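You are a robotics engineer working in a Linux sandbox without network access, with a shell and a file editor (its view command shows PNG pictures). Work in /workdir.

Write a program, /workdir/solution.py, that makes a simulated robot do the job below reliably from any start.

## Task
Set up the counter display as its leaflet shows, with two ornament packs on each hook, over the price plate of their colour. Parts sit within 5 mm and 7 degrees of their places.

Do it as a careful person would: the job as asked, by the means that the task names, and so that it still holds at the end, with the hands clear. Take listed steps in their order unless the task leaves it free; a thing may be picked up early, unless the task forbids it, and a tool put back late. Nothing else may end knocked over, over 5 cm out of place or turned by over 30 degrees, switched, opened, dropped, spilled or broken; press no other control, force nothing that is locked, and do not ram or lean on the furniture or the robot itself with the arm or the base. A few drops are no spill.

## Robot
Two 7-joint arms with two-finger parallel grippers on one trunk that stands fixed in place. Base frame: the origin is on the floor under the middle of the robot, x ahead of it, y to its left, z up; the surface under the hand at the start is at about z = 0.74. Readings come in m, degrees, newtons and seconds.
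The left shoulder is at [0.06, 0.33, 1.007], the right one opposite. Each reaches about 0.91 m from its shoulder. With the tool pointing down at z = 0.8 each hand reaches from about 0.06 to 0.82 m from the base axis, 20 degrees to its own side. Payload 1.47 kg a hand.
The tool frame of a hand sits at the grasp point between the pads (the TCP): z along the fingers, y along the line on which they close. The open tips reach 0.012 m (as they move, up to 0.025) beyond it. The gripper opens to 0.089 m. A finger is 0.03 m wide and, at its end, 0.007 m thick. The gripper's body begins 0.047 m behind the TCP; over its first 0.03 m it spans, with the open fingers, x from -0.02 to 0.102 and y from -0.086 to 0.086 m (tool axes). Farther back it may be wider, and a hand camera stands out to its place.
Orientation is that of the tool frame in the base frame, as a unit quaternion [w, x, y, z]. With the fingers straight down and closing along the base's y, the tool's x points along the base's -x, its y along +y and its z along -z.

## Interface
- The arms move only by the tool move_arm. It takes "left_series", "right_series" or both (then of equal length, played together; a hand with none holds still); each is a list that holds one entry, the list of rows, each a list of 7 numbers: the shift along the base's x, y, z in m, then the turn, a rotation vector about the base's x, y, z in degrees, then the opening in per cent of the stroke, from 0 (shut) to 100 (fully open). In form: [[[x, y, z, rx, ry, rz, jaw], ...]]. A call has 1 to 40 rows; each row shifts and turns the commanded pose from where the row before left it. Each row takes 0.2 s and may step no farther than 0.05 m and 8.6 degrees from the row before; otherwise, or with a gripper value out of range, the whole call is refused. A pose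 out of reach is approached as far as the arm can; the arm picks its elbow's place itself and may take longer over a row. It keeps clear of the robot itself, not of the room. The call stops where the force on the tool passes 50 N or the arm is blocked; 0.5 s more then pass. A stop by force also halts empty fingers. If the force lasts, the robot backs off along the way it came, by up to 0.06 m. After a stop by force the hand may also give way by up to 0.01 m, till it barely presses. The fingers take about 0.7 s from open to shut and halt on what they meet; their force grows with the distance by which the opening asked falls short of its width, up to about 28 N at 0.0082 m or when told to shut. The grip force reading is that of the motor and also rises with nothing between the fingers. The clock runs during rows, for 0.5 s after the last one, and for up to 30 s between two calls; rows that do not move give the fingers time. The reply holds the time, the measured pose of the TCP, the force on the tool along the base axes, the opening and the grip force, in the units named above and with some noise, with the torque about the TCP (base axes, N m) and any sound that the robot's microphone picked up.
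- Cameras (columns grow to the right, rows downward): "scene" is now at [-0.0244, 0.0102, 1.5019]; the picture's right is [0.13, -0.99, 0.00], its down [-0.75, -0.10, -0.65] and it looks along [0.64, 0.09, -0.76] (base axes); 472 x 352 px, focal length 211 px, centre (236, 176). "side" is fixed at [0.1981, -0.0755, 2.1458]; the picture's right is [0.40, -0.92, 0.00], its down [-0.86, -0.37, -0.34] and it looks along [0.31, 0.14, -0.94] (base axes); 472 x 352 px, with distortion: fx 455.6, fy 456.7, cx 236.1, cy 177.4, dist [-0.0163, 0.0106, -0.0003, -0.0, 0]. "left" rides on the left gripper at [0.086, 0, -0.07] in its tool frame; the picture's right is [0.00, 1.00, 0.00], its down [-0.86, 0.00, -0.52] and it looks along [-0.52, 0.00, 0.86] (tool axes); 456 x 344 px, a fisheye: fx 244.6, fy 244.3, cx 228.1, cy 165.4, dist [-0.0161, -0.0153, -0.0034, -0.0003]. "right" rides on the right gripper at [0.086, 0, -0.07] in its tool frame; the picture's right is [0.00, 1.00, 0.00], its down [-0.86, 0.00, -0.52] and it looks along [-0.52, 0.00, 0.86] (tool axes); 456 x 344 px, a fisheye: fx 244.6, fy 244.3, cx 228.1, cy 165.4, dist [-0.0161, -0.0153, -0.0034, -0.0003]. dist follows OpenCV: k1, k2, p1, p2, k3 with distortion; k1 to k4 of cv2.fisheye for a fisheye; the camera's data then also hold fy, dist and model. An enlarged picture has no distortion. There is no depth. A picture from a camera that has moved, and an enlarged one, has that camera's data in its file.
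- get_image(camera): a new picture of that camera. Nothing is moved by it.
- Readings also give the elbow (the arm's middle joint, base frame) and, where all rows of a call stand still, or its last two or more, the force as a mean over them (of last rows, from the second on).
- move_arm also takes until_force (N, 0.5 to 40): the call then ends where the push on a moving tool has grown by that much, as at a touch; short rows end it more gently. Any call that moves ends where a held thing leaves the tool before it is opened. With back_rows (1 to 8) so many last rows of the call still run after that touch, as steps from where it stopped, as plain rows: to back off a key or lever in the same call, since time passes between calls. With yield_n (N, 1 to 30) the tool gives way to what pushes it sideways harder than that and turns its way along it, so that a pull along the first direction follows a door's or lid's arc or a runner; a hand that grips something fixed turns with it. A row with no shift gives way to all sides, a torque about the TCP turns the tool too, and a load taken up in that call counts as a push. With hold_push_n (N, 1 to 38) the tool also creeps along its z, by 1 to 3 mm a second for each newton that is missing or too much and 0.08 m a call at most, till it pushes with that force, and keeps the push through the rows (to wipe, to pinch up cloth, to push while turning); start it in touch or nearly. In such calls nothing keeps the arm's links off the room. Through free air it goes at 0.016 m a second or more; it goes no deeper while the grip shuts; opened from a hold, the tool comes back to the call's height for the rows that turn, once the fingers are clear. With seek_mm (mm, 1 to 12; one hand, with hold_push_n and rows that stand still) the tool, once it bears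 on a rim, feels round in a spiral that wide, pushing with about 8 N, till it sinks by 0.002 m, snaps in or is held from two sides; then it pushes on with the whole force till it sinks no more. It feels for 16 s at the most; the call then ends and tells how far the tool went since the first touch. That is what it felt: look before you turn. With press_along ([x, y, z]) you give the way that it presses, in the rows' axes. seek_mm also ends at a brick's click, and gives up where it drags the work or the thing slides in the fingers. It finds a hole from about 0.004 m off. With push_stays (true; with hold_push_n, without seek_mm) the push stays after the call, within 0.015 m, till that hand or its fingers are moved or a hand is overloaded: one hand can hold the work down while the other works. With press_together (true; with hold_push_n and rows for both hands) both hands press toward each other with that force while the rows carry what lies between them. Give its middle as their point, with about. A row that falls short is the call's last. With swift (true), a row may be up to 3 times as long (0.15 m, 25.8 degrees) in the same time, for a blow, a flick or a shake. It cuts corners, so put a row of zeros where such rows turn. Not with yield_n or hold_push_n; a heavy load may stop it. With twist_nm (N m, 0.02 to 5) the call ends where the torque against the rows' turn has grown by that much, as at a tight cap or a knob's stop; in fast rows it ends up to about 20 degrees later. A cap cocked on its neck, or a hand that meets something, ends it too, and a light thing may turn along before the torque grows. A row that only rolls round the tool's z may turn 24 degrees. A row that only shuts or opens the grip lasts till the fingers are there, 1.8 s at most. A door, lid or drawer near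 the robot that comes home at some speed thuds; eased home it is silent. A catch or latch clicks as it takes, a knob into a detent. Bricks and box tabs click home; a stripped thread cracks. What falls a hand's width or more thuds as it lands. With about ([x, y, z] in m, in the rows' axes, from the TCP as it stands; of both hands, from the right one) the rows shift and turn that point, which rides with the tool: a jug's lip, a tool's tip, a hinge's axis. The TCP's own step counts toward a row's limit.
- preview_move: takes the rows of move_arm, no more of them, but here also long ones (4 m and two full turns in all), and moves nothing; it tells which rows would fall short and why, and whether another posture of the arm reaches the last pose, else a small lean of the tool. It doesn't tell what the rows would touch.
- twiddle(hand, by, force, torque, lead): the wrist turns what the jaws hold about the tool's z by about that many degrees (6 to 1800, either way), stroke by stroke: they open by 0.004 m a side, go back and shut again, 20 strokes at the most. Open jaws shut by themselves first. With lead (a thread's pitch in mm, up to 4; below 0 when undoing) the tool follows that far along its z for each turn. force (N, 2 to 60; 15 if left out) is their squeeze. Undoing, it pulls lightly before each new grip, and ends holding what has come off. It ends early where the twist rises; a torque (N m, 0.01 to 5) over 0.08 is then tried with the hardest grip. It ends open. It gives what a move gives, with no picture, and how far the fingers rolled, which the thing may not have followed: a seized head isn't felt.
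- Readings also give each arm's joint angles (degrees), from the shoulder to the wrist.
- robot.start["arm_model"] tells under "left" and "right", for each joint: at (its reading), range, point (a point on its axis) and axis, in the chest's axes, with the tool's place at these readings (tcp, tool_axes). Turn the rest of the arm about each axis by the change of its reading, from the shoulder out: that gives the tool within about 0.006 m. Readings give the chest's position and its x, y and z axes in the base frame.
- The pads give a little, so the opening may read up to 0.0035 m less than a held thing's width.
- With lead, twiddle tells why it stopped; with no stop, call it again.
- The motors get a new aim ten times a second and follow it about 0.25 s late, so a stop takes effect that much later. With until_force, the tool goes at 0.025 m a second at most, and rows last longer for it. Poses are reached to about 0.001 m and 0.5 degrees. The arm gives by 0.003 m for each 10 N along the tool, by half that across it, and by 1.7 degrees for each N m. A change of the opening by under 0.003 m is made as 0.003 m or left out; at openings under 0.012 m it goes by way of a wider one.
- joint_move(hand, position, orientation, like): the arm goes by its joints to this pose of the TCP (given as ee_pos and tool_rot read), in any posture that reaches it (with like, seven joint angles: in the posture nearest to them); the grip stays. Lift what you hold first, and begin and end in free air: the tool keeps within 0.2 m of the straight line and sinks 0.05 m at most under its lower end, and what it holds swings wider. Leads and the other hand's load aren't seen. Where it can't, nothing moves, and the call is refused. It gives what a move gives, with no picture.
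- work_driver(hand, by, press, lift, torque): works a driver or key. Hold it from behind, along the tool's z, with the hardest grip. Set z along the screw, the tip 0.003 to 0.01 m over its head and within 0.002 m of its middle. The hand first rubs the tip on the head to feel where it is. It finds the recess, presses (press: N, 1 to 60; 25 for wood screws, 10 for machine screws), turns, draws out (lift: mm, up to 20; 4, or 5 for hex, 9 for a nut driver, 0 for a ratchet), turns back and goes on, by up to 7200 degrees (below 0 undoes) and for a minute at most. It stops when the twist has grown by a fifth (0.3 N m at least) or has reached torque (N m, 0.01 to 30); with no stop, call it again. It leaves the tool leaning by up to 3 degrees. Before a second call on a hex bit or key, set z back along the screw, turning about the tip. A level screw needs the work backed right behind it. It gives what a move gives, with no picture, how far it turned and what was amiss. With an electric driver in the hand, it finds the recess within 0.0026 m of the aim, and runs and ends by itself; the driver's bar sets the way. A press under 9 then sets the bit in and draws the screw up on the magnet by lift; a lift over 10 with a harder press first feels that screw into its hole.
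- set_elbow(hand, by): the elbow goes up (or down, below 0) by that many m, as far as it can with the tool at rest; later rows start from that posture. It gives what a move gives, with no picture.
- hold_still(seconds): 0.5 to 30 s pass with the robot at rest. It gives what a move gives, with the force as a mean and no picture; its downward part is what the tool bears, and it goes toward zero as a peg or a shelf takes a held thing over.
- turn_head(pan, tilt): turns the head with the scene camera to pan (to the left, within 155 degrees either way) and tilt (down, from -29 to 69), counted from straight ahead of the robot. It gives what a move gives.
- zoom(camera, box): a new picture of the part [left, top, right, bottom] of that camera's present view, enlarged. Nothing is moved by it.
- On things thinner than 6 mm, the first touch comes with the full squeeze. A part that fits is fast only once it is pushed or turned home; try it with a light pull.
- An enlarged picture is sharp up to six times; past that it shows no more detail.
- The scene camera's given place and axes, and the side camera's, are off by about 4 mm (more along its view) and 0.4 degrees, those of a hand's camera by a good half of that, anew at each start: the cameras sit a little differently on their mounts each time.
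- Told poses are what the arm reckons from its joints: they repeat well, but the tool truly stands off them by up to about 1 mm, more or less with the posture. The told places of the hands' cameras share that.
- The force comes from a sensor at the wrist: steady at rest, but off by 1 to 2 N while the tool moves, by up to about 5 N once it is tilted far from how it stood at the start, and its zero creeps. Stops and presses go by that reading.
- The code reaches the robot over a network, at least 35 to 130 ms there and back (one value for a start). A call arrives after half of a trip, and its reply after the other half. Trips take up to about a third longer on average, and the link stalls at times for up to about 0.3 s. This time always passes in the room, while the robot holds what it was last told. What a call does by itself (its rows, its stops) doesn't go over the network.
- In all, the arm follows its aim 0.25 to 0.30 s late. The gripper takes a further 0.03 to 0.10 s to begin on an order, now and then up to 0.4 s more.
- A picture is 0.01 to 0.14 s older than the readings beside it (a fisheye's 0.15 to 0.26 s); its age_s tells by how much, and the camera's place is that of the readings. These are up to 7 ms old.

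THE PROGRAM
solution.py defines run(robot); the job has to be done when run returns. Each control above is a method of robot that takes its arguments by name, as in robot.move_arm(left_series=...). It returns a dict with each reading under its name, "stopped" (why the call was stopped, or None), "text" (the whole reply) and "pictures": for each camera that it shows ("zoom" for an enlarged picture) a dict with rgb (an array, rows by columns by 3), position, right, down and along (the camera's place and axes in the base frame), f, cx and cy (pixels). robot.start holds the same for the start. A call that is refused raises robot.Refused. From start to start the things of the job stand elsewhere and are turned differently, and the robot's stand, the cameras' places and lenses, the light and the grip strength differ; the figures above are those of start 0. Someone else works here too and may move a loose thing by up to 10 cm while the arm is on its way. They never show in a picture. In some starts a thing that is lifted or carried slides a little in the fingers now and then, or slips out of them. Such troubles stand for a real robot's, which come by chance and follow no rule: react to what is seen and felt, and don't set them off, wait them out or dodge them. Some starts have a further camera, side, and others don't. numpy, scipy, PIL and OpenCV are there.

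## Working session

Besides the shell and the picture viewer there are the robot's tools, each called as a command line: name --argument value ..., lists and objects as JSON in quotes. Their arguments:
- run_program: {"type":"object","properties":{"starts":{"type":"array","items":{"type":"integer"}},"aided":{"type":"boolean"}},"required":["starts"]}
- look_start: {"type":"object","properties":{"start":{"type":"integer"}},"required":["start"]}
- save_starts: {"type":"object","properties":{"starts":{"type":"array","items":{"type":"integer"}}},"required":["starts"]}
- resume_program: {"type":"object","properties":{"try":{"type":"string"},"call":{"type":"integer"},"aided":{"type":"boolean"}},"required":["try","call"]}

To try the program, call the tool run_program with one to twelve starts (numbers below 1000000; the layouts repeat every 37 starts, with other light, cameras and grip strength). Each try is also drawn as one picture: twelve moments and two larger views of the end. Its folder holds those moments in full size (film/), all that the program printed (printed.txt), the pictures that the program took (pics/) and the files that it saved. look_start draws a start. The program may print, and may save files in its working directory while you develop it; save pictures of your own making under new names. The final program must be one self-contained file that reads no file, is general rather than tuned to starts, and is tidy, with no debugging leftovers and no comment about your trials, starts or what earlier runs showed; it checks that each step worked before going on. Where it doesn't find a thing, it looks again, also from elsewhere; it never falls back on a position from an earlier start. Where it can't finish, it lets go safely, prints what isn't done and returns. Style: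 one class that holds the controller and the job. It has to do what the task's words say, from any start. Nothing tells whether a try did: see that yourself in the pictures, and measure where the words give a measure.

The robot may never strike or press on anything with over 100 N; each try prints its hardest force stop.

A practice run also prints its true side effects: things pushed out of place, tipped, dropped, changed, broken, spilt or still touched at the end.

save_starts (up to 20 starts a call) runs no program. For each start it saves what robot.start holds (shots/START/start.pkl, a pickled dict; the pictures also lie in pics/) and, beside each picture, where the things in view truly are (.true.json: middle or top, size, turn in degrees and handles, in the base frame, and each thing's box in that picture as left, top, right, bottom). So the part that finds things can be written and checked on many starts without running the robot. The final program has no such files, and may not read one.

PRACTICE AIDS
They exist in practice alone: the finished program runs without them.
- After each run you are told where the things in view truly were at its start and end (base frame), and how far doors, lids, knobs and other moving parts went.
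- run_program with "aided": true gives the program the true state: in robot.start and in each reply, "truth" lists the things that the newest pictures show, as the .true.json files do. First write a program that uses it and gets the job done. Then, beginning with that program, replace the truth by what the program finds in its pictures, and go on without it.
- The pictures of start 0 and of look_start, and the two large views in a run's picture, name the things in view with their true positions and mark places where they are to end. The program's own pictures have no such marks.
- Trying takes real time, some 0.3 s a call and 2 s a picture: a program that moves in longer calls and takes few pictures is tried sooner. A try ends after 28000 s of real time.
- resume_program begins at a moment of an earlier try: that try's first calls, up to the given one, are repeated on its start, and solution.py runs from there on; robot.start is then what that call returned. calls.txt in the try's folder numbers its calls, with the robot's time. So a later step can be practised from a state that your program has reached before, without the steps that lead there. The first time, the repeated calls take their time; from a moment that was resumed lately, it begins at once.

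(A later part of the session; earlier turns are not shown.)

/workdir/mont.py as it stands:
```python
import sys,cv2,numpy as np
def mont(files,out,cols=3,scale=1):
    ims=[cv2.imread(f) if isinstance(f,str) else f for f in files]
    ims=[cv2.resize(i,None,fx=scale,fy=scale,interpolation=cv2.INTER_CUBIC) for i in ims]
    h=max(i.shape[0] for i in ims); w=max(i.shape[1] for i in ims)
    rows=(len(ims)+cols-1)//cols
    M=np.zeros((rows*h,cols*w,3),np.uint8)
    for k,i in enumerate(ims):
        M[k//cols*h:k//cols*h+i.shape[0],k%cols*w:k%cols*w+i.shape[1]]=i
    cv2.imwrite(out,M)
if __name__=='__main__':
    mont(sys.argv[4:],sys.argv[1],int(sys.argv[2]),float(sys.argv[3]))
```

View /workdir/v/a.png

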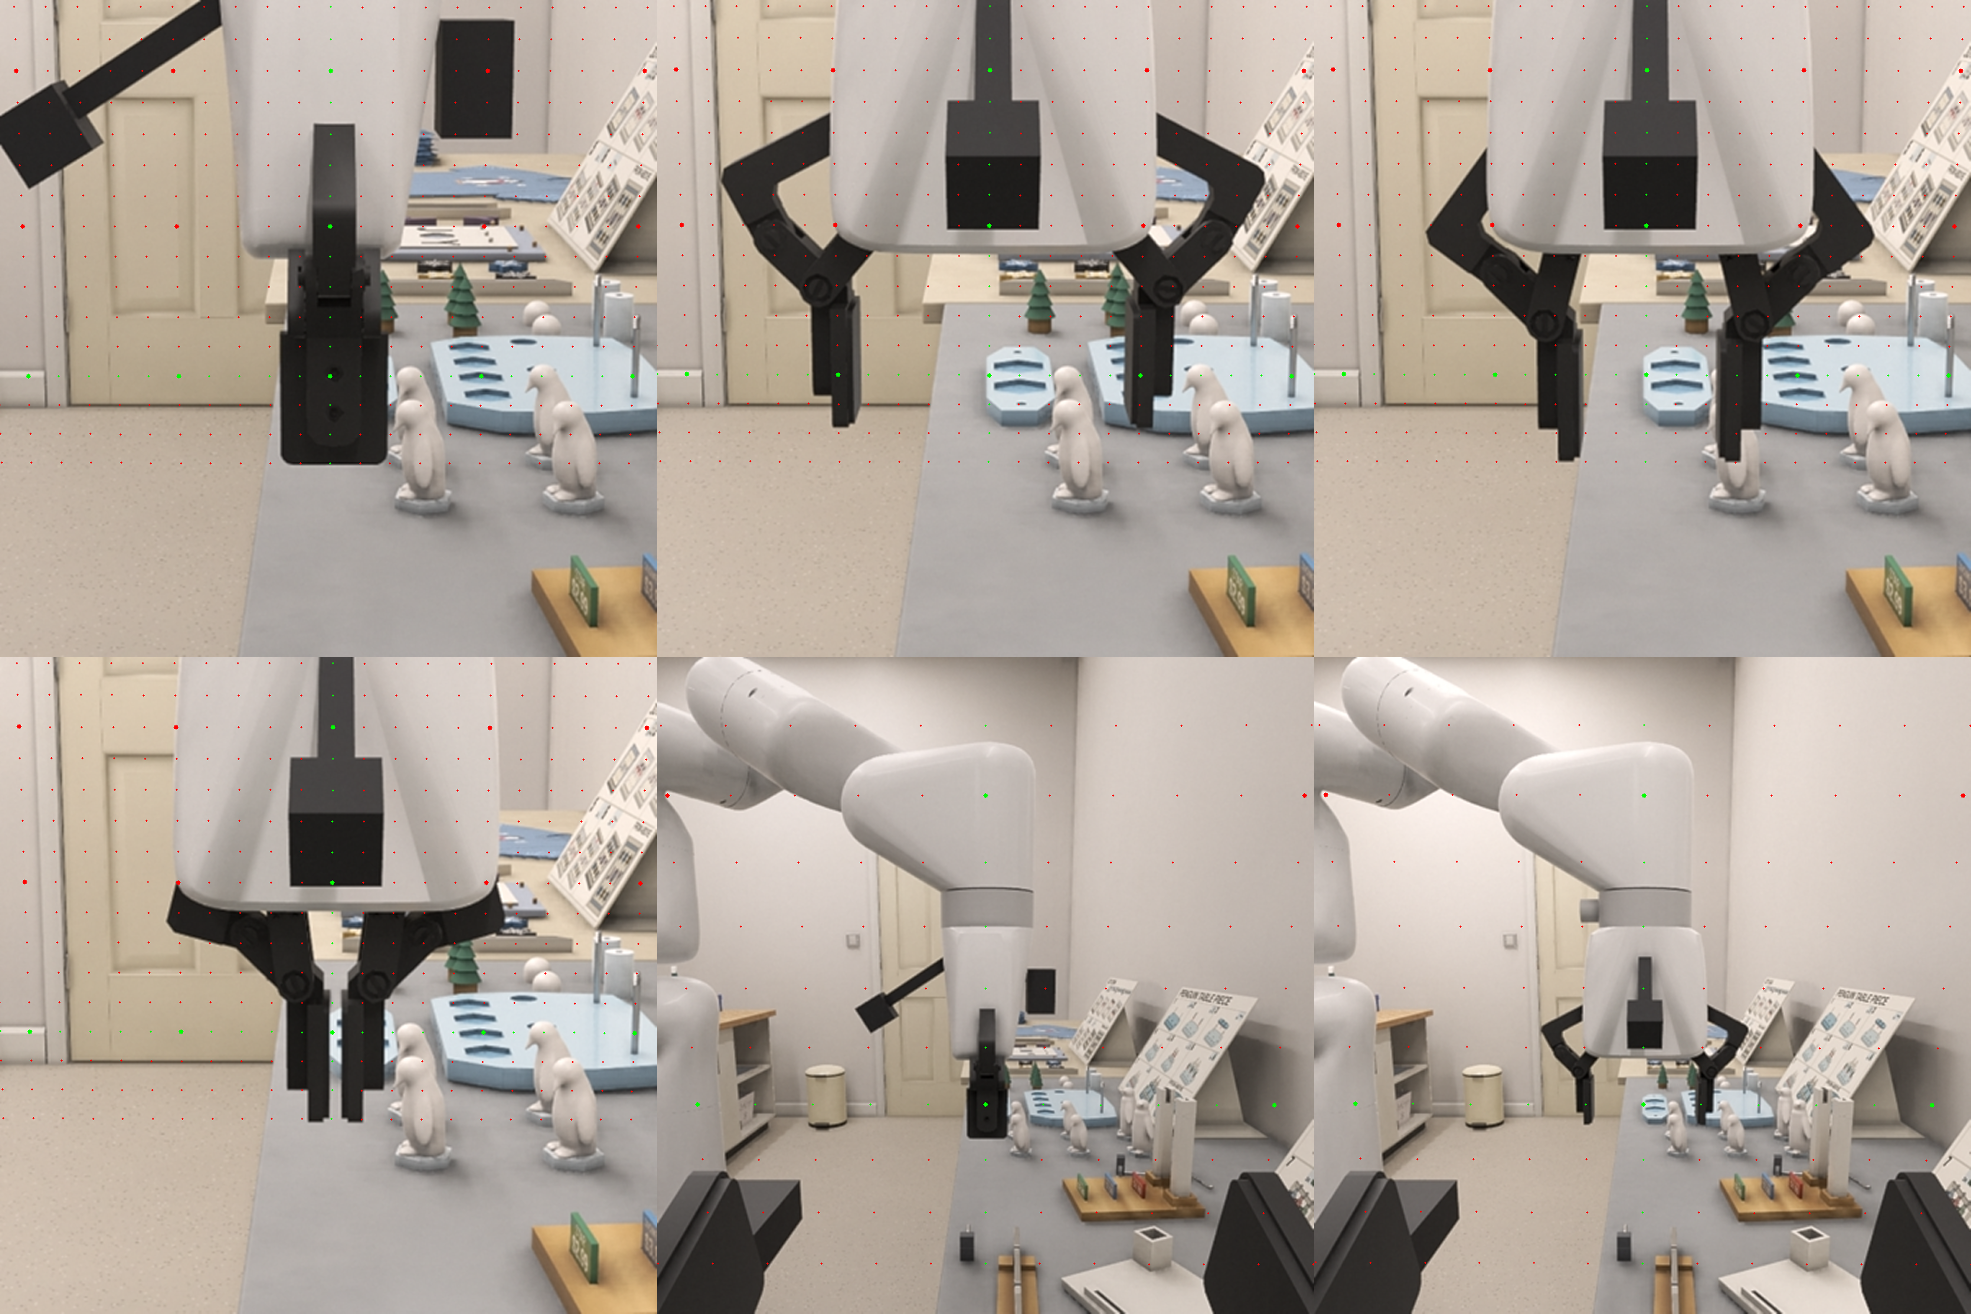

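View /workdir/v/b.png

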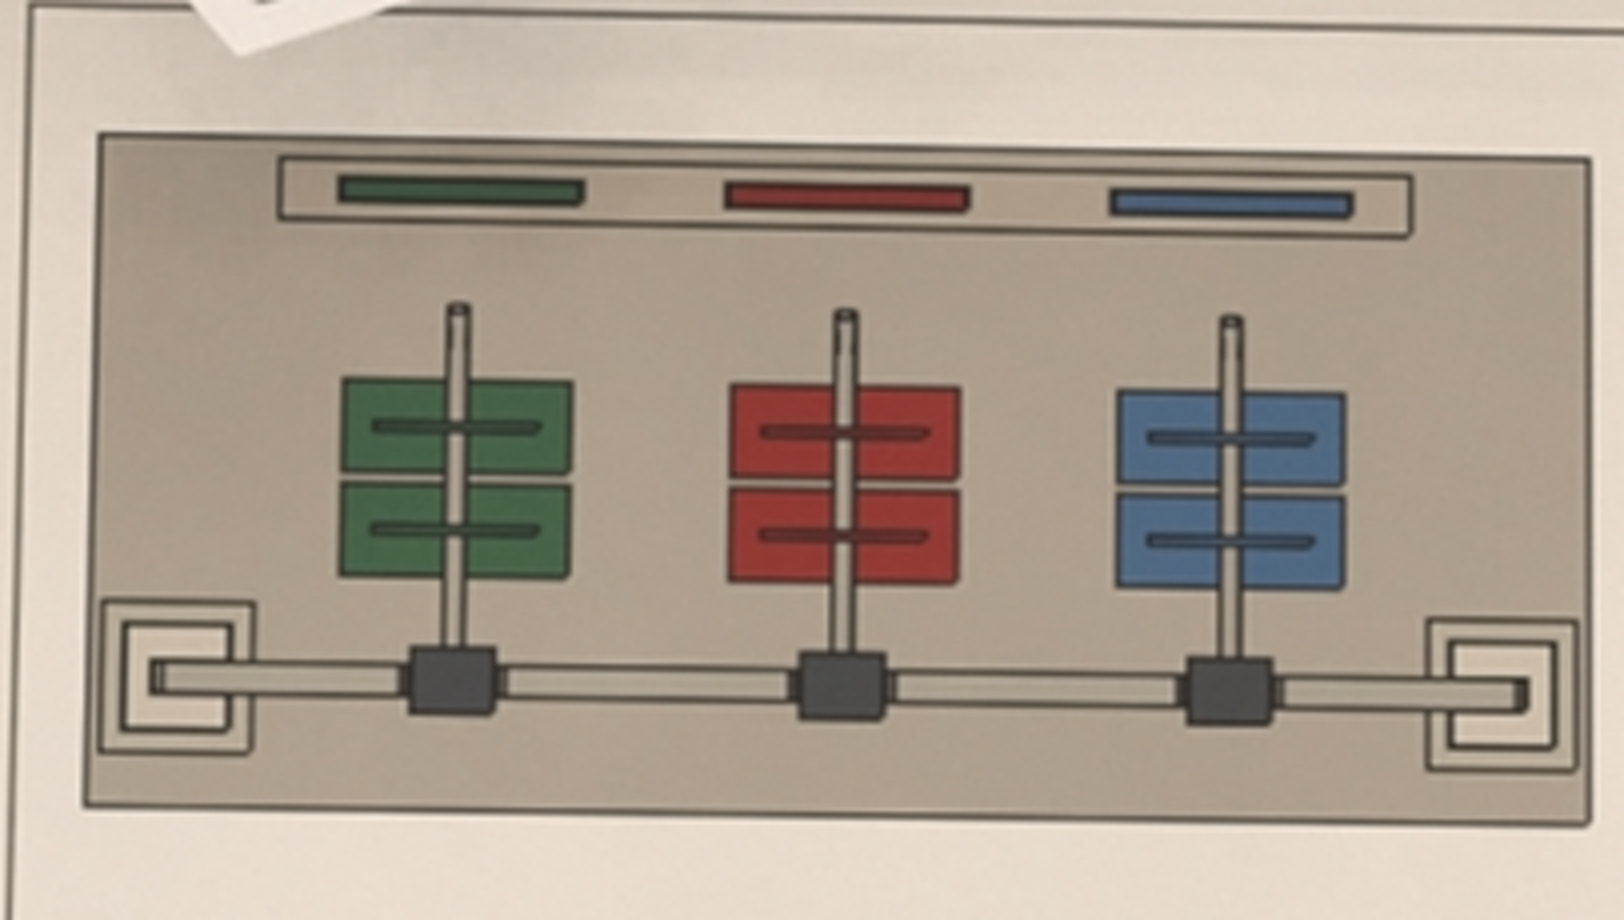

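```bash
cd /workdir; ls; ls dev runs; cat dev/base_lib.py; cat dev/chk.py
```

```text
dev
mont.py
pics
runs
shots
show.py
solution.py
start0
summ.py
v
dev:
base_lib.py
chk.py
dimfit.py
ex1.py
ex2.py
f1.pkl
f2.pkl
f3.pkl
fit1.py
fit2.py
fit3.py

runs:
003_start0
004_start21
005_start0
006_start0
import numpy as np, cv2, pickle
from scipy.spatial.transform import Rotation as Rot
def Rz(d): return Rot.from_euler('z',d,degrees=True).as_matrix()
def Ry(d): return Rot.from_euler('y',d,degrees=True).as_matrix()
def Rx(d): return Rot.from_euler('x',d,degrees=True).as_matrix()
def q2R(q): return Rot.from_quat([q[1],q[2],q[3],q[0]]).as_matrix()
DOWN=np.diag([-1.,1,-1])
def tool(yaw,tilt=0): return Rz(yaw)@Ry(-tilt)@DOWN
CAM=np.array([0.086,0,-0.07]); ALONG=np.array([-0.516,0,0.857])
def project(p,X):
    d=np.atleast_2d(X)-p['position']
    x,y,z=d@p['right'],d@p['down'],d@p['along']
    if p.get('model')=='fisheye':
        r=np.hypot(x,y)+1e-12; t=np.arctan2(r,z); k=p['dist']
        td=t*(1+k[0]*t**2+k[1]*t**4+k[2]*t**6+k[3]*t**8)
        return np.c_[p['cx']+p['f']*td*x/r,p['cy']+p['fy']*td*y/r]
    return np.c_[p['cx']+p['f']*x/z,p['cy']+p.get('fy',p['f'])*y/z]
class Ex:
    def __init__(s,robot):
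        s.r=robot; s.last=robot.start; s.shots=[]
        s.cmd={h:(np.array(s.last[h+'_ee_pos']),q2R(s.last[h+'_tool_rot'])) for h in('left','right')}
        s.jaw={'left':100,'right':100}
        s.lens={h:robot.start['pictures'][h] for h in('left','right','scene') if h in robot.start['pictures']}
    def go(s,h,p,R=None,jaw=None,step=0.04,settle=2,**kw):
        p0,R0=s.cmd[h]; R=R0 if R is None else R; p=np.array(p,float)
        if jaw is not None: s.jaw[h]=jaw
        w=Rot.from_matrix(R@R0.T).as_rotvec(degrees=True)
        n=int(max(1,np.ceil(np.linalg.norm(p-p0)/step),np.ceil(np.linalg.norm(w)/8)))
        rows=[list((p-p0)/n)+list(w/n)+[s.jaw[h]]]*n+[[0]*6+[s.jaw[h]]]*settle
        for i in range(0,len(rows),40):
            s.last=s.r.move_arm(**{h+'_series':[rows[i:i+40]]},**kw)
        pm=np.array(s.last[h+'_ee_pos']); Rm=q2R(s.last[h+'_tool_rot'])
        e=np.linalg.norm(pm-p); a=np.degrees(Rot.from_matrix(Rm@R.T).magnitude())
        print(h,'go',np.round(p,4),'err %.4f %.2f'%(e,a),s.last['stopped'],s.last[h+'_joint angles'],s.last[h+'_contact_force'],s.last[h+'_opening'],s.last[h+'_gripper_force'])
        s.cmd[h]=(p,R) if (e<0.003 and a<1.5 and not s.last['stopped']) else (pm,Rm)
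        if e>=0.003 or a>=1.5: print(s.last['text'])
    def cam(s,h):
        if h=='scene': return s.lens[h]
        p=np.array(s.last[h+'_ee_pos']); R=q2R(s.last[h+'_tool_rot'])
        c=dict(s.lens[h]); al=R@ALONG; ri=R@[0,1,0]
        c.update(position=p+R@CAM,along=al,right=ri,down=np.cross(al,ri)); return c
    def shot(s,h,X,zoom,tag=''):
        c=s.cam(h); u,v=project(c,X)[0]; H,W=c['rgb'].shape[:2]
        w,hh=W/zoom/2,H/zoom/2
        u=np.clip(u,w,W-w); v=np.clip(v,hh,H-hh)
        r=s.r.zoom(camera=h,box=[float(u-w),float(v-hh),float(u+w),float(v+hh)])
        p=dict(r['pictures']['zoom']); p.update(cam=h,tag=tag,state={k:v for k,v in s.last.items() if k not in('pictures','text')})
        print('shot',len(s.shots),tag,r['text'],{k:v for k,v in p.items() if k not in('rgb','state')})
        s.shots.append(p); return p
    def view(s,h,X,yaw,tilt,dist,jaw=None):
        R=tool(yaw,tilt); c=np.array(X)-dist*(R@ALONG)
        s.go(h,c-R@CAM,R,jaw)
    def save(s): pickle.dump(s.shots,open('shots.pkl','wb'))
from dimfit import *
st=pickle.load(open('/workdir/shots/0/start.pkl','rb'))
def fk(m,q):
    R=np.eye(3);p=np.zeros(3); pts=[]
    for a,c,d in zip(m['axis'],m['point'],np.radians(np.array(q)-m['at'])):
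        a=np.array(a)/np.linalg.norm(a);c=np.array(c); pts.append(R@c+p)
        E=Rot.from_rotvec(a*d).as_matrix(); p=p+R@(c-E@c); R=R@E
    return R@m['tcp']+p+[0,0,1.007],R@np.array(m['tool_axes']).T,np.array(pts)+[0,0,1.007]
sh=pickle.load(open('/workdir/runs/005_start0/shots.pkl','rb'))+pickle.load(open('/workdir/runs/006_start0/shots.pkl','rb'))
seen=set()
for s in sh:
    for h in('left','right'):
        q=tuple(s['state'][h+'_joint angles'])
        if q in seen: continue
        seen.add(q); p,R,P=fk(st['arm_model'][h],q)
        print(h,np.round((p-s['state'][h+'_ee_pos'])*1000,1),np.round(np.degrees(Rot.from_matrix(R.T@q2R(s['state'][h+'_tool_rot'])).magnitude()),2),np.round((P[3]-s['state'][h+'_elbow'])*1000))
for h in('left','right'):
    p,R,P=fk(st['arm_model'][h],[0]*7); print(np.round(p,4),np.round(R,3),np.round(P,4))
sh=pickle.load(open('/workdir/runs/006_start0/shots.pkl','rb'))
ims=[]
for i in(5,7,9,11,3,6):
    s=sh[i]; k=2; im=cv2.resize(s['rgb'][:,:,::-1].copy(),None,fx=k,fy=k,interpolation=cv2.INTER_CUBIC)
    p=np.array(s['state']['left_ee_pos']);R=q2R(s['state']['left_tool_rot'])
    T=np.eye(4);T[:3,:3]=R;T[:3,3]=p*1000; M=np.linalg.inv(camT(s,np.array([-0.18,1.51,-0.58,-0.05,-0.06,-0.07])))@T
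    ax=0 if i in(5,3) else 1; stp=10 if i in(5,7,9,11) else 50; n=12 if stp==10 else 8
    for a in range(-n,n+1):
        for b in range(-n-3,4):
            X=np.zeros((1,3));X[0,ax]=a*stp;X[0,2]=b*stp; u=prj(s,M,X)[0]*k
            cv2.circle(im,tuple(u.astype(int)),3 if(a%5==0 and b%5==0) else 1,(0,0,255) if a*b else (0,255,0),-1)
    ims.append(im)
mont(ims,'/workdir/v/a.png',3,0.72)
im=sh[0]['rgb'][:,:,::-1]; cv2.imwrite('/workdir/v/b.png',cv2.resize(im[100:330,50:456],None,fx=4,fy=4,interpolation=cv2.INTER_CUBIC))
```

```bash
cd /workdir; cat dev/dimfit.py; cat dev/fit1.py; cat dev/fit3.py; cat shots/0/pics/000_scene.true.json | head -c 3000
```

```text
import numpy as np, cv2, pickle, sys
from scipy.optimize import least_squares
from scipy.spatial.transform import Rotation as Rot
sys.path.insert(0,'/workdir'); sys.path.insert(0,'/workdir/dev')
from base_lib import *
from mont import mont
def box(cx,cy,sx,sy,z0,z1): return np.array([[cx-sx/2,cy-sy/2,z0],[cx+sx/2,cy+sy/2,z1]])
def B(x0,x1,y0,y1,z0,z1): return np.array([[min(x0,x1),min(y0,y1),z0],[max(x0,x1),max(y0,y1),z1]])
def ring(cx,cy,ox,oy,ix,iy,z0,z1):
    return [B(cx-ox/2,cx+ox/2,cy+s*iy/2,cy+s*oy/2,z0,z1) for s in(-1,1)]+[B(cx+s*ix/2,cx+s*ox/2,cy-iy/2,cy+iy/2,z0,z1) for s in(-1,1)]
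def m_base(d):
    b=[box(0,0,d['L'],d['W'],0,d['t'])]
    for s in(-1,1): b+=ring(s*d['sx'],d['sy'],d['so'],d['so'],d['si'],d['si'],d['t'],d['sh'])
    for s in(-1,1): b.append(B(-d['rl']/2,d['rl']/2,d['ry']+s*d['sw']/2,d['ry']+s*d['rw']/2,d['t'],d['rh']))
    xs=[-d['rl']/2]+[k*d['p']+s*d['sl']/2 for k in(-1,0,1) for s in(-1,1)]+[d['rl']/2]
    for i in range(4): b.append(B(xs[2*i],xs[2*i+1],d['ry']-d['sw']/2,d['ry']+d['sw']/2,d['t'],d['rh']))
    return dict(boxes=b)
def m_up(d):
    w=d['w']/2; z=d['H']-d['sd']
    return dict(boxes=[box(0,0,2*w,2*w,0,z)]+[B(-w,w,s*d['sw']/2,s*w,z,d['H']) for s in(-1,1)]+[B(-w,-w+d['wall'],-d['sw']/2,d['sw']/2,z,d['H'])])
def m_bar(d):
    t=d['t']/2; z=d['H']-d['nd']
    xs=[-d['L']/2]+[k*d['p']+s*d['nw']/2 for k in(-1,0,1) for s in(-1,1)]+[d['L']/2]
    return dict(boxes=[box(0,0,d['L'],d['t'],0,z)]+[B(xs[2*i],xs[2*i+1],-t,t,z,d['H']) for i in range(4)])
def m_hook(d):
    w=d['w']/2
    return dict(boxes=[box(0,0,d['w'],d['D'],d['h'],d['H'])]+[B(-w,w,s*d['g']/2,s*d['D']/2,0,d['h']) for s in(-1,1)],
      rods=[([0,-d['D']/2,d['z0']],[0,-d['y1'],d['z1']],d['r']),([0,-d['y1'],d['z1']],[0,-d['y2'],d['z2']],d['r'])])
def m_plate(d): return dict(boxes=[box(0,0,d['L'],d['t'],0,d['H'])])
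def m_pack(d): return dict(boxes=[box(0,0,d['L'],d['W'],0,d['h']),box(0,0,d['tw'],d['tt'],d['h'],d['H'])],holes=[(s*d['tt']/2,d['hz'],d['hr']) for s in(-1,1)])
def m_rack(d):
    b=[box(0,d['y'],d['L'],d['W'],0,d['t'])]
    for s in(-1,1): b+=ring(s*d['sx'],0,d['so'],d['so'],d['si'],d['si'],d['t'],d['sh'])
    return dict(boxes=b)
def m_rest(d):
    return dict(boxes=[box(0,0,d['L'],d['W'],0,d['t'])]+[B(s*d['L']/2,s*(d['L']/2-d['bl']),q*d['g']/2,q*d['W']/2,d['t'],d['h']) for s in(-1,1) for q in(-1,1)])
def inside(boxes,P):
    b=np.array(boxes); return ((P[:,None]>b[:,0])&(P[:,None]<b[:,1])).all(2).any(1)
def spec(m,step=1.5):
    out=[]
    for i,b in enumerate(m['boxes']):
        for a in range(3):
            u,v=(a+1)%3,(a+2)%3; n=max(1,int((b[1,a]-b[0,a])/step))
            for su in(0,1):
                for sv in(0,1):
                    for f in (np.arange(n)+.5)/n:
                        w=np.zeros(3); w[a]=f; w[u]=su; w[v]=sv; out.append([i,a,*w])
    S=np.array(out); P,D=pts(m,S)
    U,V=np.roll(D,1,1),np.roll(D,2,1)
    c=sum(inside(m['boxes'],P+.05*(a*U+b*V)).astype(int) for a in(-1,1) for b in(-1,1))
    k=(c==1)|(c==3)
    return S[k],c[k]==1
def pts(m,S):
    b=np.array(m['boxes'])[S[:,0].astype(int)]
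    return b[:,0]+(b[:,1]-b[:,0])*S[:,2:],np.eye(3)[S[:,1].astype(int)]
def allpts(m,S,eye):
    P,D=pts(m,S); P=[P];D=[D]
    for (a,b,r),n in zip(m.get('rods',[]),(36,6)):
        a,b=np.array(a),np.array(b); t=(b-a)/np.linalg.norm(b-a); c=a+np.outer((np.arange(n)+.5)/n,b-a)
        o=np.cross(t,c-eye); o/=np.linalg.norm(o,axis=1)[:,None]
        for s in(-1,1): P.append(c+s*r*o); D.append(np.tile(t,(n,1)))
    if m.get('rods'):
        a,b,r=m['rods'][-1]; a,b=np.array(a),np.array(b)
    for y,z,r in m.get('holes',[]):
        a=np.arange(28)*2*np.pi/28
        P.append(np.c_[r*np.cos(a),y+0*a,z+r*np.sin(a)]); D.append(np.c_[-np.sin(a),0*a,np.cos(a)])
    return np.vstack(P),np.vstack(D)
def hidden(m,P,eye,eps=.15):
    b=np.array(m['boxes']); d=eye-P; L=np.linalg.norm(d,axis=1)[:,None]; d=d/L; d[abs(d)<1e-9]=1e-9
    t0=(b[None,:,0]+.02-P[:,None])/d[:,None]; t1=(b[None,:,1]-.02-P[:,None])/d[:,None]
    a=np.minimum(t0,t1).max(2); z=np.maximum(t0,t1).min(2)
    h=(z>np.maximum(a,0)+1e-6)&(z>eps)&(a<L)
    if m.get('holes'):
        y,zc,r=m['holes'][0]; s=(-P[:,1])/d[:,1]; Q=P+2*s[:,None]*d
        thru=(np.hypot(P[:,0],P[:,2]-zc)<r+.1)&(abs(abs(P[:,1])-abs(y))<.01)&(np.hypot(Q[:,0],Q[:,2]-zc)<r)
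        h[thru,1]=False
    return h.any(1)
def T6(v):
    T=np.eye(4); T[:3,:3]=Rz(v[5])@Ry(v[4])@Rx(v[3]); T[:3,3]=v[:3]; return T
def camT(p,mount):
    T=np.eye(4); T[:3,:3]=np.c_[p['right'],p['down'],p['along']]; u,_,vt=np.linalg.svd(T[:3,:3]); T[:3,:3]=u@vt; T[:3,3]=p['position']*1000
    return T@T6(mount)
def prj(p,M,P):
    Q=P@M[:3,:3].T+M[:3,3]; return np.c_[p['cx']+p['f']*Q[:,0]/Q[:,2],p['cy']+p['f']*Q[:,1]/Q[:,2]]
def measure(im,u,n,L):
    s=np.arange(-L-1,L+1.01,0.5); t=np.c_[-n[:,1],n[:,0]]
    pr=0
    for k in(-2,-1,0,1,2):
        X=u[:,None]+s[None,:,None]*n[:,None]+k*t[:,None]-0.5
        pr=pr+cv2.remap(im,X[...,0].astype('f'),X[...,1].astype('f'),cv2.INTER_LINEAR,borderMode=cv2.BORDER_REPLICATE)/5
    g=np.linalg.norm(pr[:,2:]-pr[:,:-2],axis=2)/np.sqrt(3); s=s[1:-1]
    pk=(g[:,1:-1]>=g[:,:-2])&(g[:,1:-1]>g[:,2:])
    sc=np.where(pk,np.sqrt(g[:,1:-1])*np.exp(-.5*(s[1:-1]/(L*.6))**2),0); j=sc.argmax(1)+1; i=np.arange(len(u))
    a,b,c=g[i,j-1],g[i,j],g[i,j+1]
    off=s[j]+.25*(a-c)/np.minimum(a-2*b+c,-1e-6)
    return off,np.where(sc.max(1)>0,b,0)
class Prob:
    def __init__(s,shots): s.shots=shots; s.objs={}; s.dims={}; s.fn={}; s.mount={'left':np.zeros(6),'right':np.zeros(6),'scene':np.zeros(6)}; s.ims={}; s.bias=0.; s.jit={}
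    def im(s,i):
        if i not in s.ims: s.ims[i]=cv2.GaussianBlur(s.shots[i]['rgb'].astype('f'),(0,0),0.8)
        return s.ims[i]
    def M(s,o,i):
        p=s.shots[i]; J=np.eye(4); J[:3,3]=s.jit.get(s.key(i),np.zeros(3))
        return np.linalg.inv(J@camT(p,s.mount[p['cam']]))@T6(s.objs[o]['pose'])
    def key(s,i): return tuple(s.shots[i]['state'][s.shots[i]['cam']+'_ee_pos']) if s.shots[i]['cam']!='scene' else 0
    def model(s,o): k=s.objs[o]['kind']; return s.fn[k](s.dims[k])
    def collect(s,names,Lmm,Lmin=2.5):
        obs=[]
        for o in names:
            m=s.model(o); S,cv=spec(m)
            for i in s.objs[o]['views']:
                p=s.shots[i]; M=s.M(o,i); eye=np.linalg.inv(M)[:3,3]
                P,D=allpts(m,S,eye); u=prj(p,M,P); t=prj(p,M,P+D)-u; tl=np.linalg.norm(t,axis=1); t/=tl[:,None]; n=np.c_[-t[:,1],t[:,0]]
                H,W=p['rgb'].shape[:2]
                k=~hidden(m,P,eye)&(u>5).all(1)&(u[:,0]<W-5)&(u[:,1]<H-5)
                k[:len(cv)]&=cv
                for q in s.objs:
                    if q!=o:
                        A=np.linalg.inv(T6(s.objs[q]['pose']))@T6(s.objs[o]['pose'])
                        k&=~hidden({'boxes':s.model(q)['boxes']},P@A[:3,:3].T+A[:3,3],A[:3,:3]@eye+A[:3,3])
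                k=np.flatnonzero(k)
                if not len(k): continue
                px=p['f']/np.linalg.norm(eye-P.mean(0))
                off,g=measure(s.im(i),u[k],n[k],max(Lmin,Lmm*px))
                ok=g>1.5
                obs.append(dict(o=o,i=i,S=S,k=k[ok],q=(u[k]+off[:,None]*n[k])[ok],n=n[k][ok],w=np.minimum(g[ok]/8,1)**.5,all=u[k]))
        return obs
    def solve(s,names,Lmm,dims={},cams=(),dof={},jit=0):
        obs=s.collect(names,Lmm)
        var=[]
        for o in names:
            for j in dof.get(o,(0,1,5)): var.append((s.objs[o]['pose'],j,1e3))
        for k,ks in dims.items():
            for j in ks: var.append((s.dims[k],j,1e3))
        for c in cams:
            for j in range(6): var.append((s.mount[c],j,3 if j<3 else .4))
        if jit:
            for k in {s.key(ob['i']) for ob in obs}:
                s.jit.setdefault(k,np.zeros(3))
                for j in range(3): var.append((s.jit[k],j,jit))
        x0=np.array([a[j] for a,j,_ in var],float); sg=np.array([v[2] for v in var])
        def res(x):
            for (a,j,_),v in zip(var,x): a[j]=v
            ms={o:s.model(o) for o in names}; r=[]
            for ob in obs:
                M=s.M(ob['o'],ob['i']); P,_=allpts(ms[ob['o']],ob['S'],np.linalg.inv(M)[:3,3])
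                r.append(((prj(s.shots[ob['i']],M,P[ob['k']])-ob['q'])*ob['n']).sum(1)*ob['w'])
            r=np.concatenate(r); c=max(0.6,Lmm*1.2)
            r=np.sign(r)*c*np.sqrt(np.log1p((r/c)**2))
            return np.r_[r,np.where(sg<100,x,x-x0)/sg*3]
        R=least_squares(res,x0,max_nfev=6,diff_step=None,x_scale=1); r=res(R.x)
        print('L',Lmm,'n',len(r),'med %.3f'%np.median(abs(r)))
        return obs
    def draw(s,names,out,cols=4,sc=1,only=None):
        obs=s.collect(names,0.3); ims={}
        for ob in obs:
            if only and ob['i'] not in only: continue
            im=ims.setdefault(ob['i'],cv2.resize(s.shots[ob['i']]['rgb'][:,:,::-1].copy(),None,fx=sc,fy=sc,interpolation=cv2.INTER_CUBIC))
            for u in ob['all']: cv2.circle(im,tuple(((u*sc-.5)*16).astype(int)),12,(255,0,255),-1,cv2.LINE_AA,4)
        mont([ims[k] for k in sorted(ims)],out,cols)
    def report(s):
        for k,d in s.dims.items(): print(k,{a:round(float(b),2) for a,b in d.items()})
        for k,d in s.objs.items(): print(k,np.round(d['pose'],2))
        for k,d in s.mount.items(): print(k,np.round(d,2))
        print(np.round(list(s.jit.values()),2).tolist())
from dimfit import *
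sh=pickle.load(open('/workdir/runs/005_start0/shots.pkl','rb'))
P=Prob(sh)
P.fn=dict(base=m_base,up=m_up,bar=m_bar,hook=m_hook,plate=m_plate,pack=m_pack,rack=m_rack,rest=m_rest)
P.dims=dict(base=dict(L=290,W=130,t=8,sx=127.5,sy=40,so=30,si=22,sh=46,rl=220,rw=13,ry=-55,rh=16,sl=48,sw=5.5,p=75))
P.objs=dict(base=dict(kind='base',pose=np.array([648,62,740,0,0,-64.]),views=range(15)))
for L in(5,3,2): P.solve(['base'],L,cams=['left'])
for L in(3,2,1.5,1,.6,.5): P.solve(['base'],L,cams=['left'],dims={'base':list(P.dims['base'])},jit=.4)
P.report(); P.draw(['base'],'/workdir/v/a.png',5,.85)
pickle.dump((P.dims,P.objs,P.mount,P.jit),open('/workdir/dev/f1.pkl','wb'))
from dimfit import *
import dimfit
sh=pickle.load(open('/workdir/runs/005_start0/shots.pkl','rb'))
P=Prob(sh)
P.fn=dict(base=m_base,up=m_up,bar=m_bar,hook=m_hook,plate=m_plate,pack=m_pack,rack=m_rack,rest=m_rest)
P.dims,P.objs,P.mount,P.jit=pickle.load(open('f2.pkl','rb'))
for o in('u1','u2','hook','bar','base'):P.objs[o]['pose'][2]+=0
dof={'base':(0,1,2,5)}
N=['base','u1','u2','bar']
P.dims['up']['H']=150;P.dims['bar'].update(L=265,H=22,p=75);P.dims['base'].update(L=290,W=130)
def but(k,*e): return [a for a in P.dims[k] if a not in e]
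for L in(2,2,1.5,1,1,.6): P.solve(N,L,cams=['left'],jit=.3,dof=dof,dims={'base':but('base','L','W'),'up':but('up','H'),'bar':but('bar','L','H')})
P.dims['hook']=dict(w=16,D=12.6,H=30,h=16,g=6.6,z0=3,y1=66,z1=2,y2=74,z2=6,r=1.6)
P.dims['rack']=dict(L=120,W=162,y=-60,t=15,sx=35,so=33,si=23,sh=25)
P.objs['rack']['pose']=np.array([707.5,392,740,0,0,-85.3])
for L in(2,1.5,1,.7): P.solve(['hook'],L,jit=.3)
for L in(1.5,1,.7,.5): P.solve(['hook'],L,jit=.3,dims={'hook':but('hook','y1','y2')})
for L in(4,3,2,1.5,1): P.solve(['rack'],L,dims={'rack':but('rack')})
for L in(2,1.5,1): P.solve(['rest'],L,dims={'rest':but('rest')})
P.dims['pack'].update(L=44,H=76)
for L in(1.5,1,.7,.5): P.solve(['pack'],L,jit=.3,cams=['right'],dims={'pack':but('pack','L')})
P.report()
P.draw(['u1','u2','rack'],'/workdir/v/a.png',3,1,only=[33,35,37,39,41,43])
P.draw(['hook'],'/workdir/v/b.png',3,1.3,only=[15,17,18,19,21,23])
P.draw(['bar','rest'],'/workdir/v/c.png',3,1,only=[26,27,28,30,31,32])
mont(['/workdir/v/a.png','/workdir/v/c.png'],'/workdir/v/a.png',1)
pickle.dump((P.dims,P.objs,P.mount,P.jit),open('/workdir/dev/f3.pkl','wb'))
{"time_s": 0.0, "things": [{"name": "display base", "centre": [0.648, 0.062, 0.763], "size": [0.29, 0.13, 0.046], "yaw": -64.0, "tilt": 0, "foot_top_z": [0.74, 0.786], "box": [209, 153, 276, 191]}, {"name": "slotted upright", "centre": [0.705, 0.427, 0.82], "size": [0.02, 0.02, 0.15], "yaw": -85.0, "tilt": 0, "foot_top_z": [0.745, 0.895], "box": [166, 147, 174, 156]}, {"name": "slotted upright", "centre": [0.71, 0.357, 0.82], "size": [0.02, 0.02, 0.15], "yaw": 95.0, "tilt": 0, "foot_top_z": [0.745, 0.895]}, {"name": "notched crossbar", "centre": [0.48, 0.122, 0.755], "size": [0.265, 0.006, 0.022], "yaw": -92.0, "tilt": 0, "foot_top_z": [0.744, 0.766], "box": [193, 192, 255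, 205]}, {"name": "bar hook", "centre": [0.695, 0.489, 0.755], "size": [0.016, 0.081, 0.031], "yaw": 80.0, "tilt": 0, "foot_top_z": [0.739, 0.77], "box": [152, 153, 163, 163]}, {"name": "snowflake ornament pack", "centre": [0.827, -0.113, 0.778], "size": [0.044, 0.018, 0.076], "yaw": 155.0, "tilt": 0, "foot_top_z": [0.74, 0.816]}, {"name": "snowflake ornament pack", "centre": [0.451, -0.103, 0.778], "size": [0.044, 0.018, 0.076], "yaw": 127.0, "tilt": 0, "foot_top_z": [0.74, 0.816], "box": [271, 201, 284, 217]}, {"name": "price plate", "centre": [0.623, 0.385, 0.76], "size": [0.046, 0.004, 0.03], "yaw": -85.0, "tilt": 0, "foot_top_z": [0.745, 0.775], "box": [169, 165, 179, 169]}, {"name": "bar hook", "centre": [0.427, 0.26, 0.755], "size": [0.016, 0.081, 0.031], "yaw": -179.0, "tilt": 0, "foot_top_z": [0.739, 0.77], "box": [180, 203, 199, 210]}, {"name": "penguin ornament pack", "centre": [0.879, -0.194, 0.778], "size": [0.044, 0.018, 0.076], "yaw": -78.0, "tilt": 0, "foot_top_z": [0.74, 0.816]}, {"name": "penguin ornament pack", "centre": [0.644, -0.236, 0.778], "size": [0.044, 0.018, 0.076], "yaw": -140.0, "tilt": 0, "foot_top_z": [0.74, 0.816], "box": [301, 167, 313, 184]}, {"name": "price plate", "centre": [0.663, 0.388, 0.76], "size": [0.046, 0.004, 0.03], "yaw": -85.0, "tilt": 0, "foot_top_z": [0.745, 0.775], "box": [171, 159, 181, 163]}, {"name": "bar hook", "centre": [0.772, 0.462, 0.755], "size": [0.016, 0.081, 0.031], "yaw": 14.0, "tilt": 0, "foot_top_z": [0.739, 0.77]}, {"name": "star ornament pack", "centre": [0.464, -0.192, 0.778], "size": [0.044, 0.018, 0.076], "yaw": -77.0, "tilt": 0, "foot_top_z": [0.74, 0.816], "box": [292, 202, 307, 215]}, {"name": "star ornament pack", "centre": [0.638, -0.159, 0.778], "size": [0.044, 0.018, 0.076], "yaw": 75.0, "tilt":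 0, "foot_top_z": [0.74, 0.816], "box": [284, 168, 296, 182]}, {"name": "price plate", "centre": [0.583, 0.382, 0.76], "size": [0.046, 0.004, 0.03], "yaw": -85.0, "tilt": 0, "foot_top_z": [0.745, 0.775], "box": [166, 171, 177, 175]}]}
```

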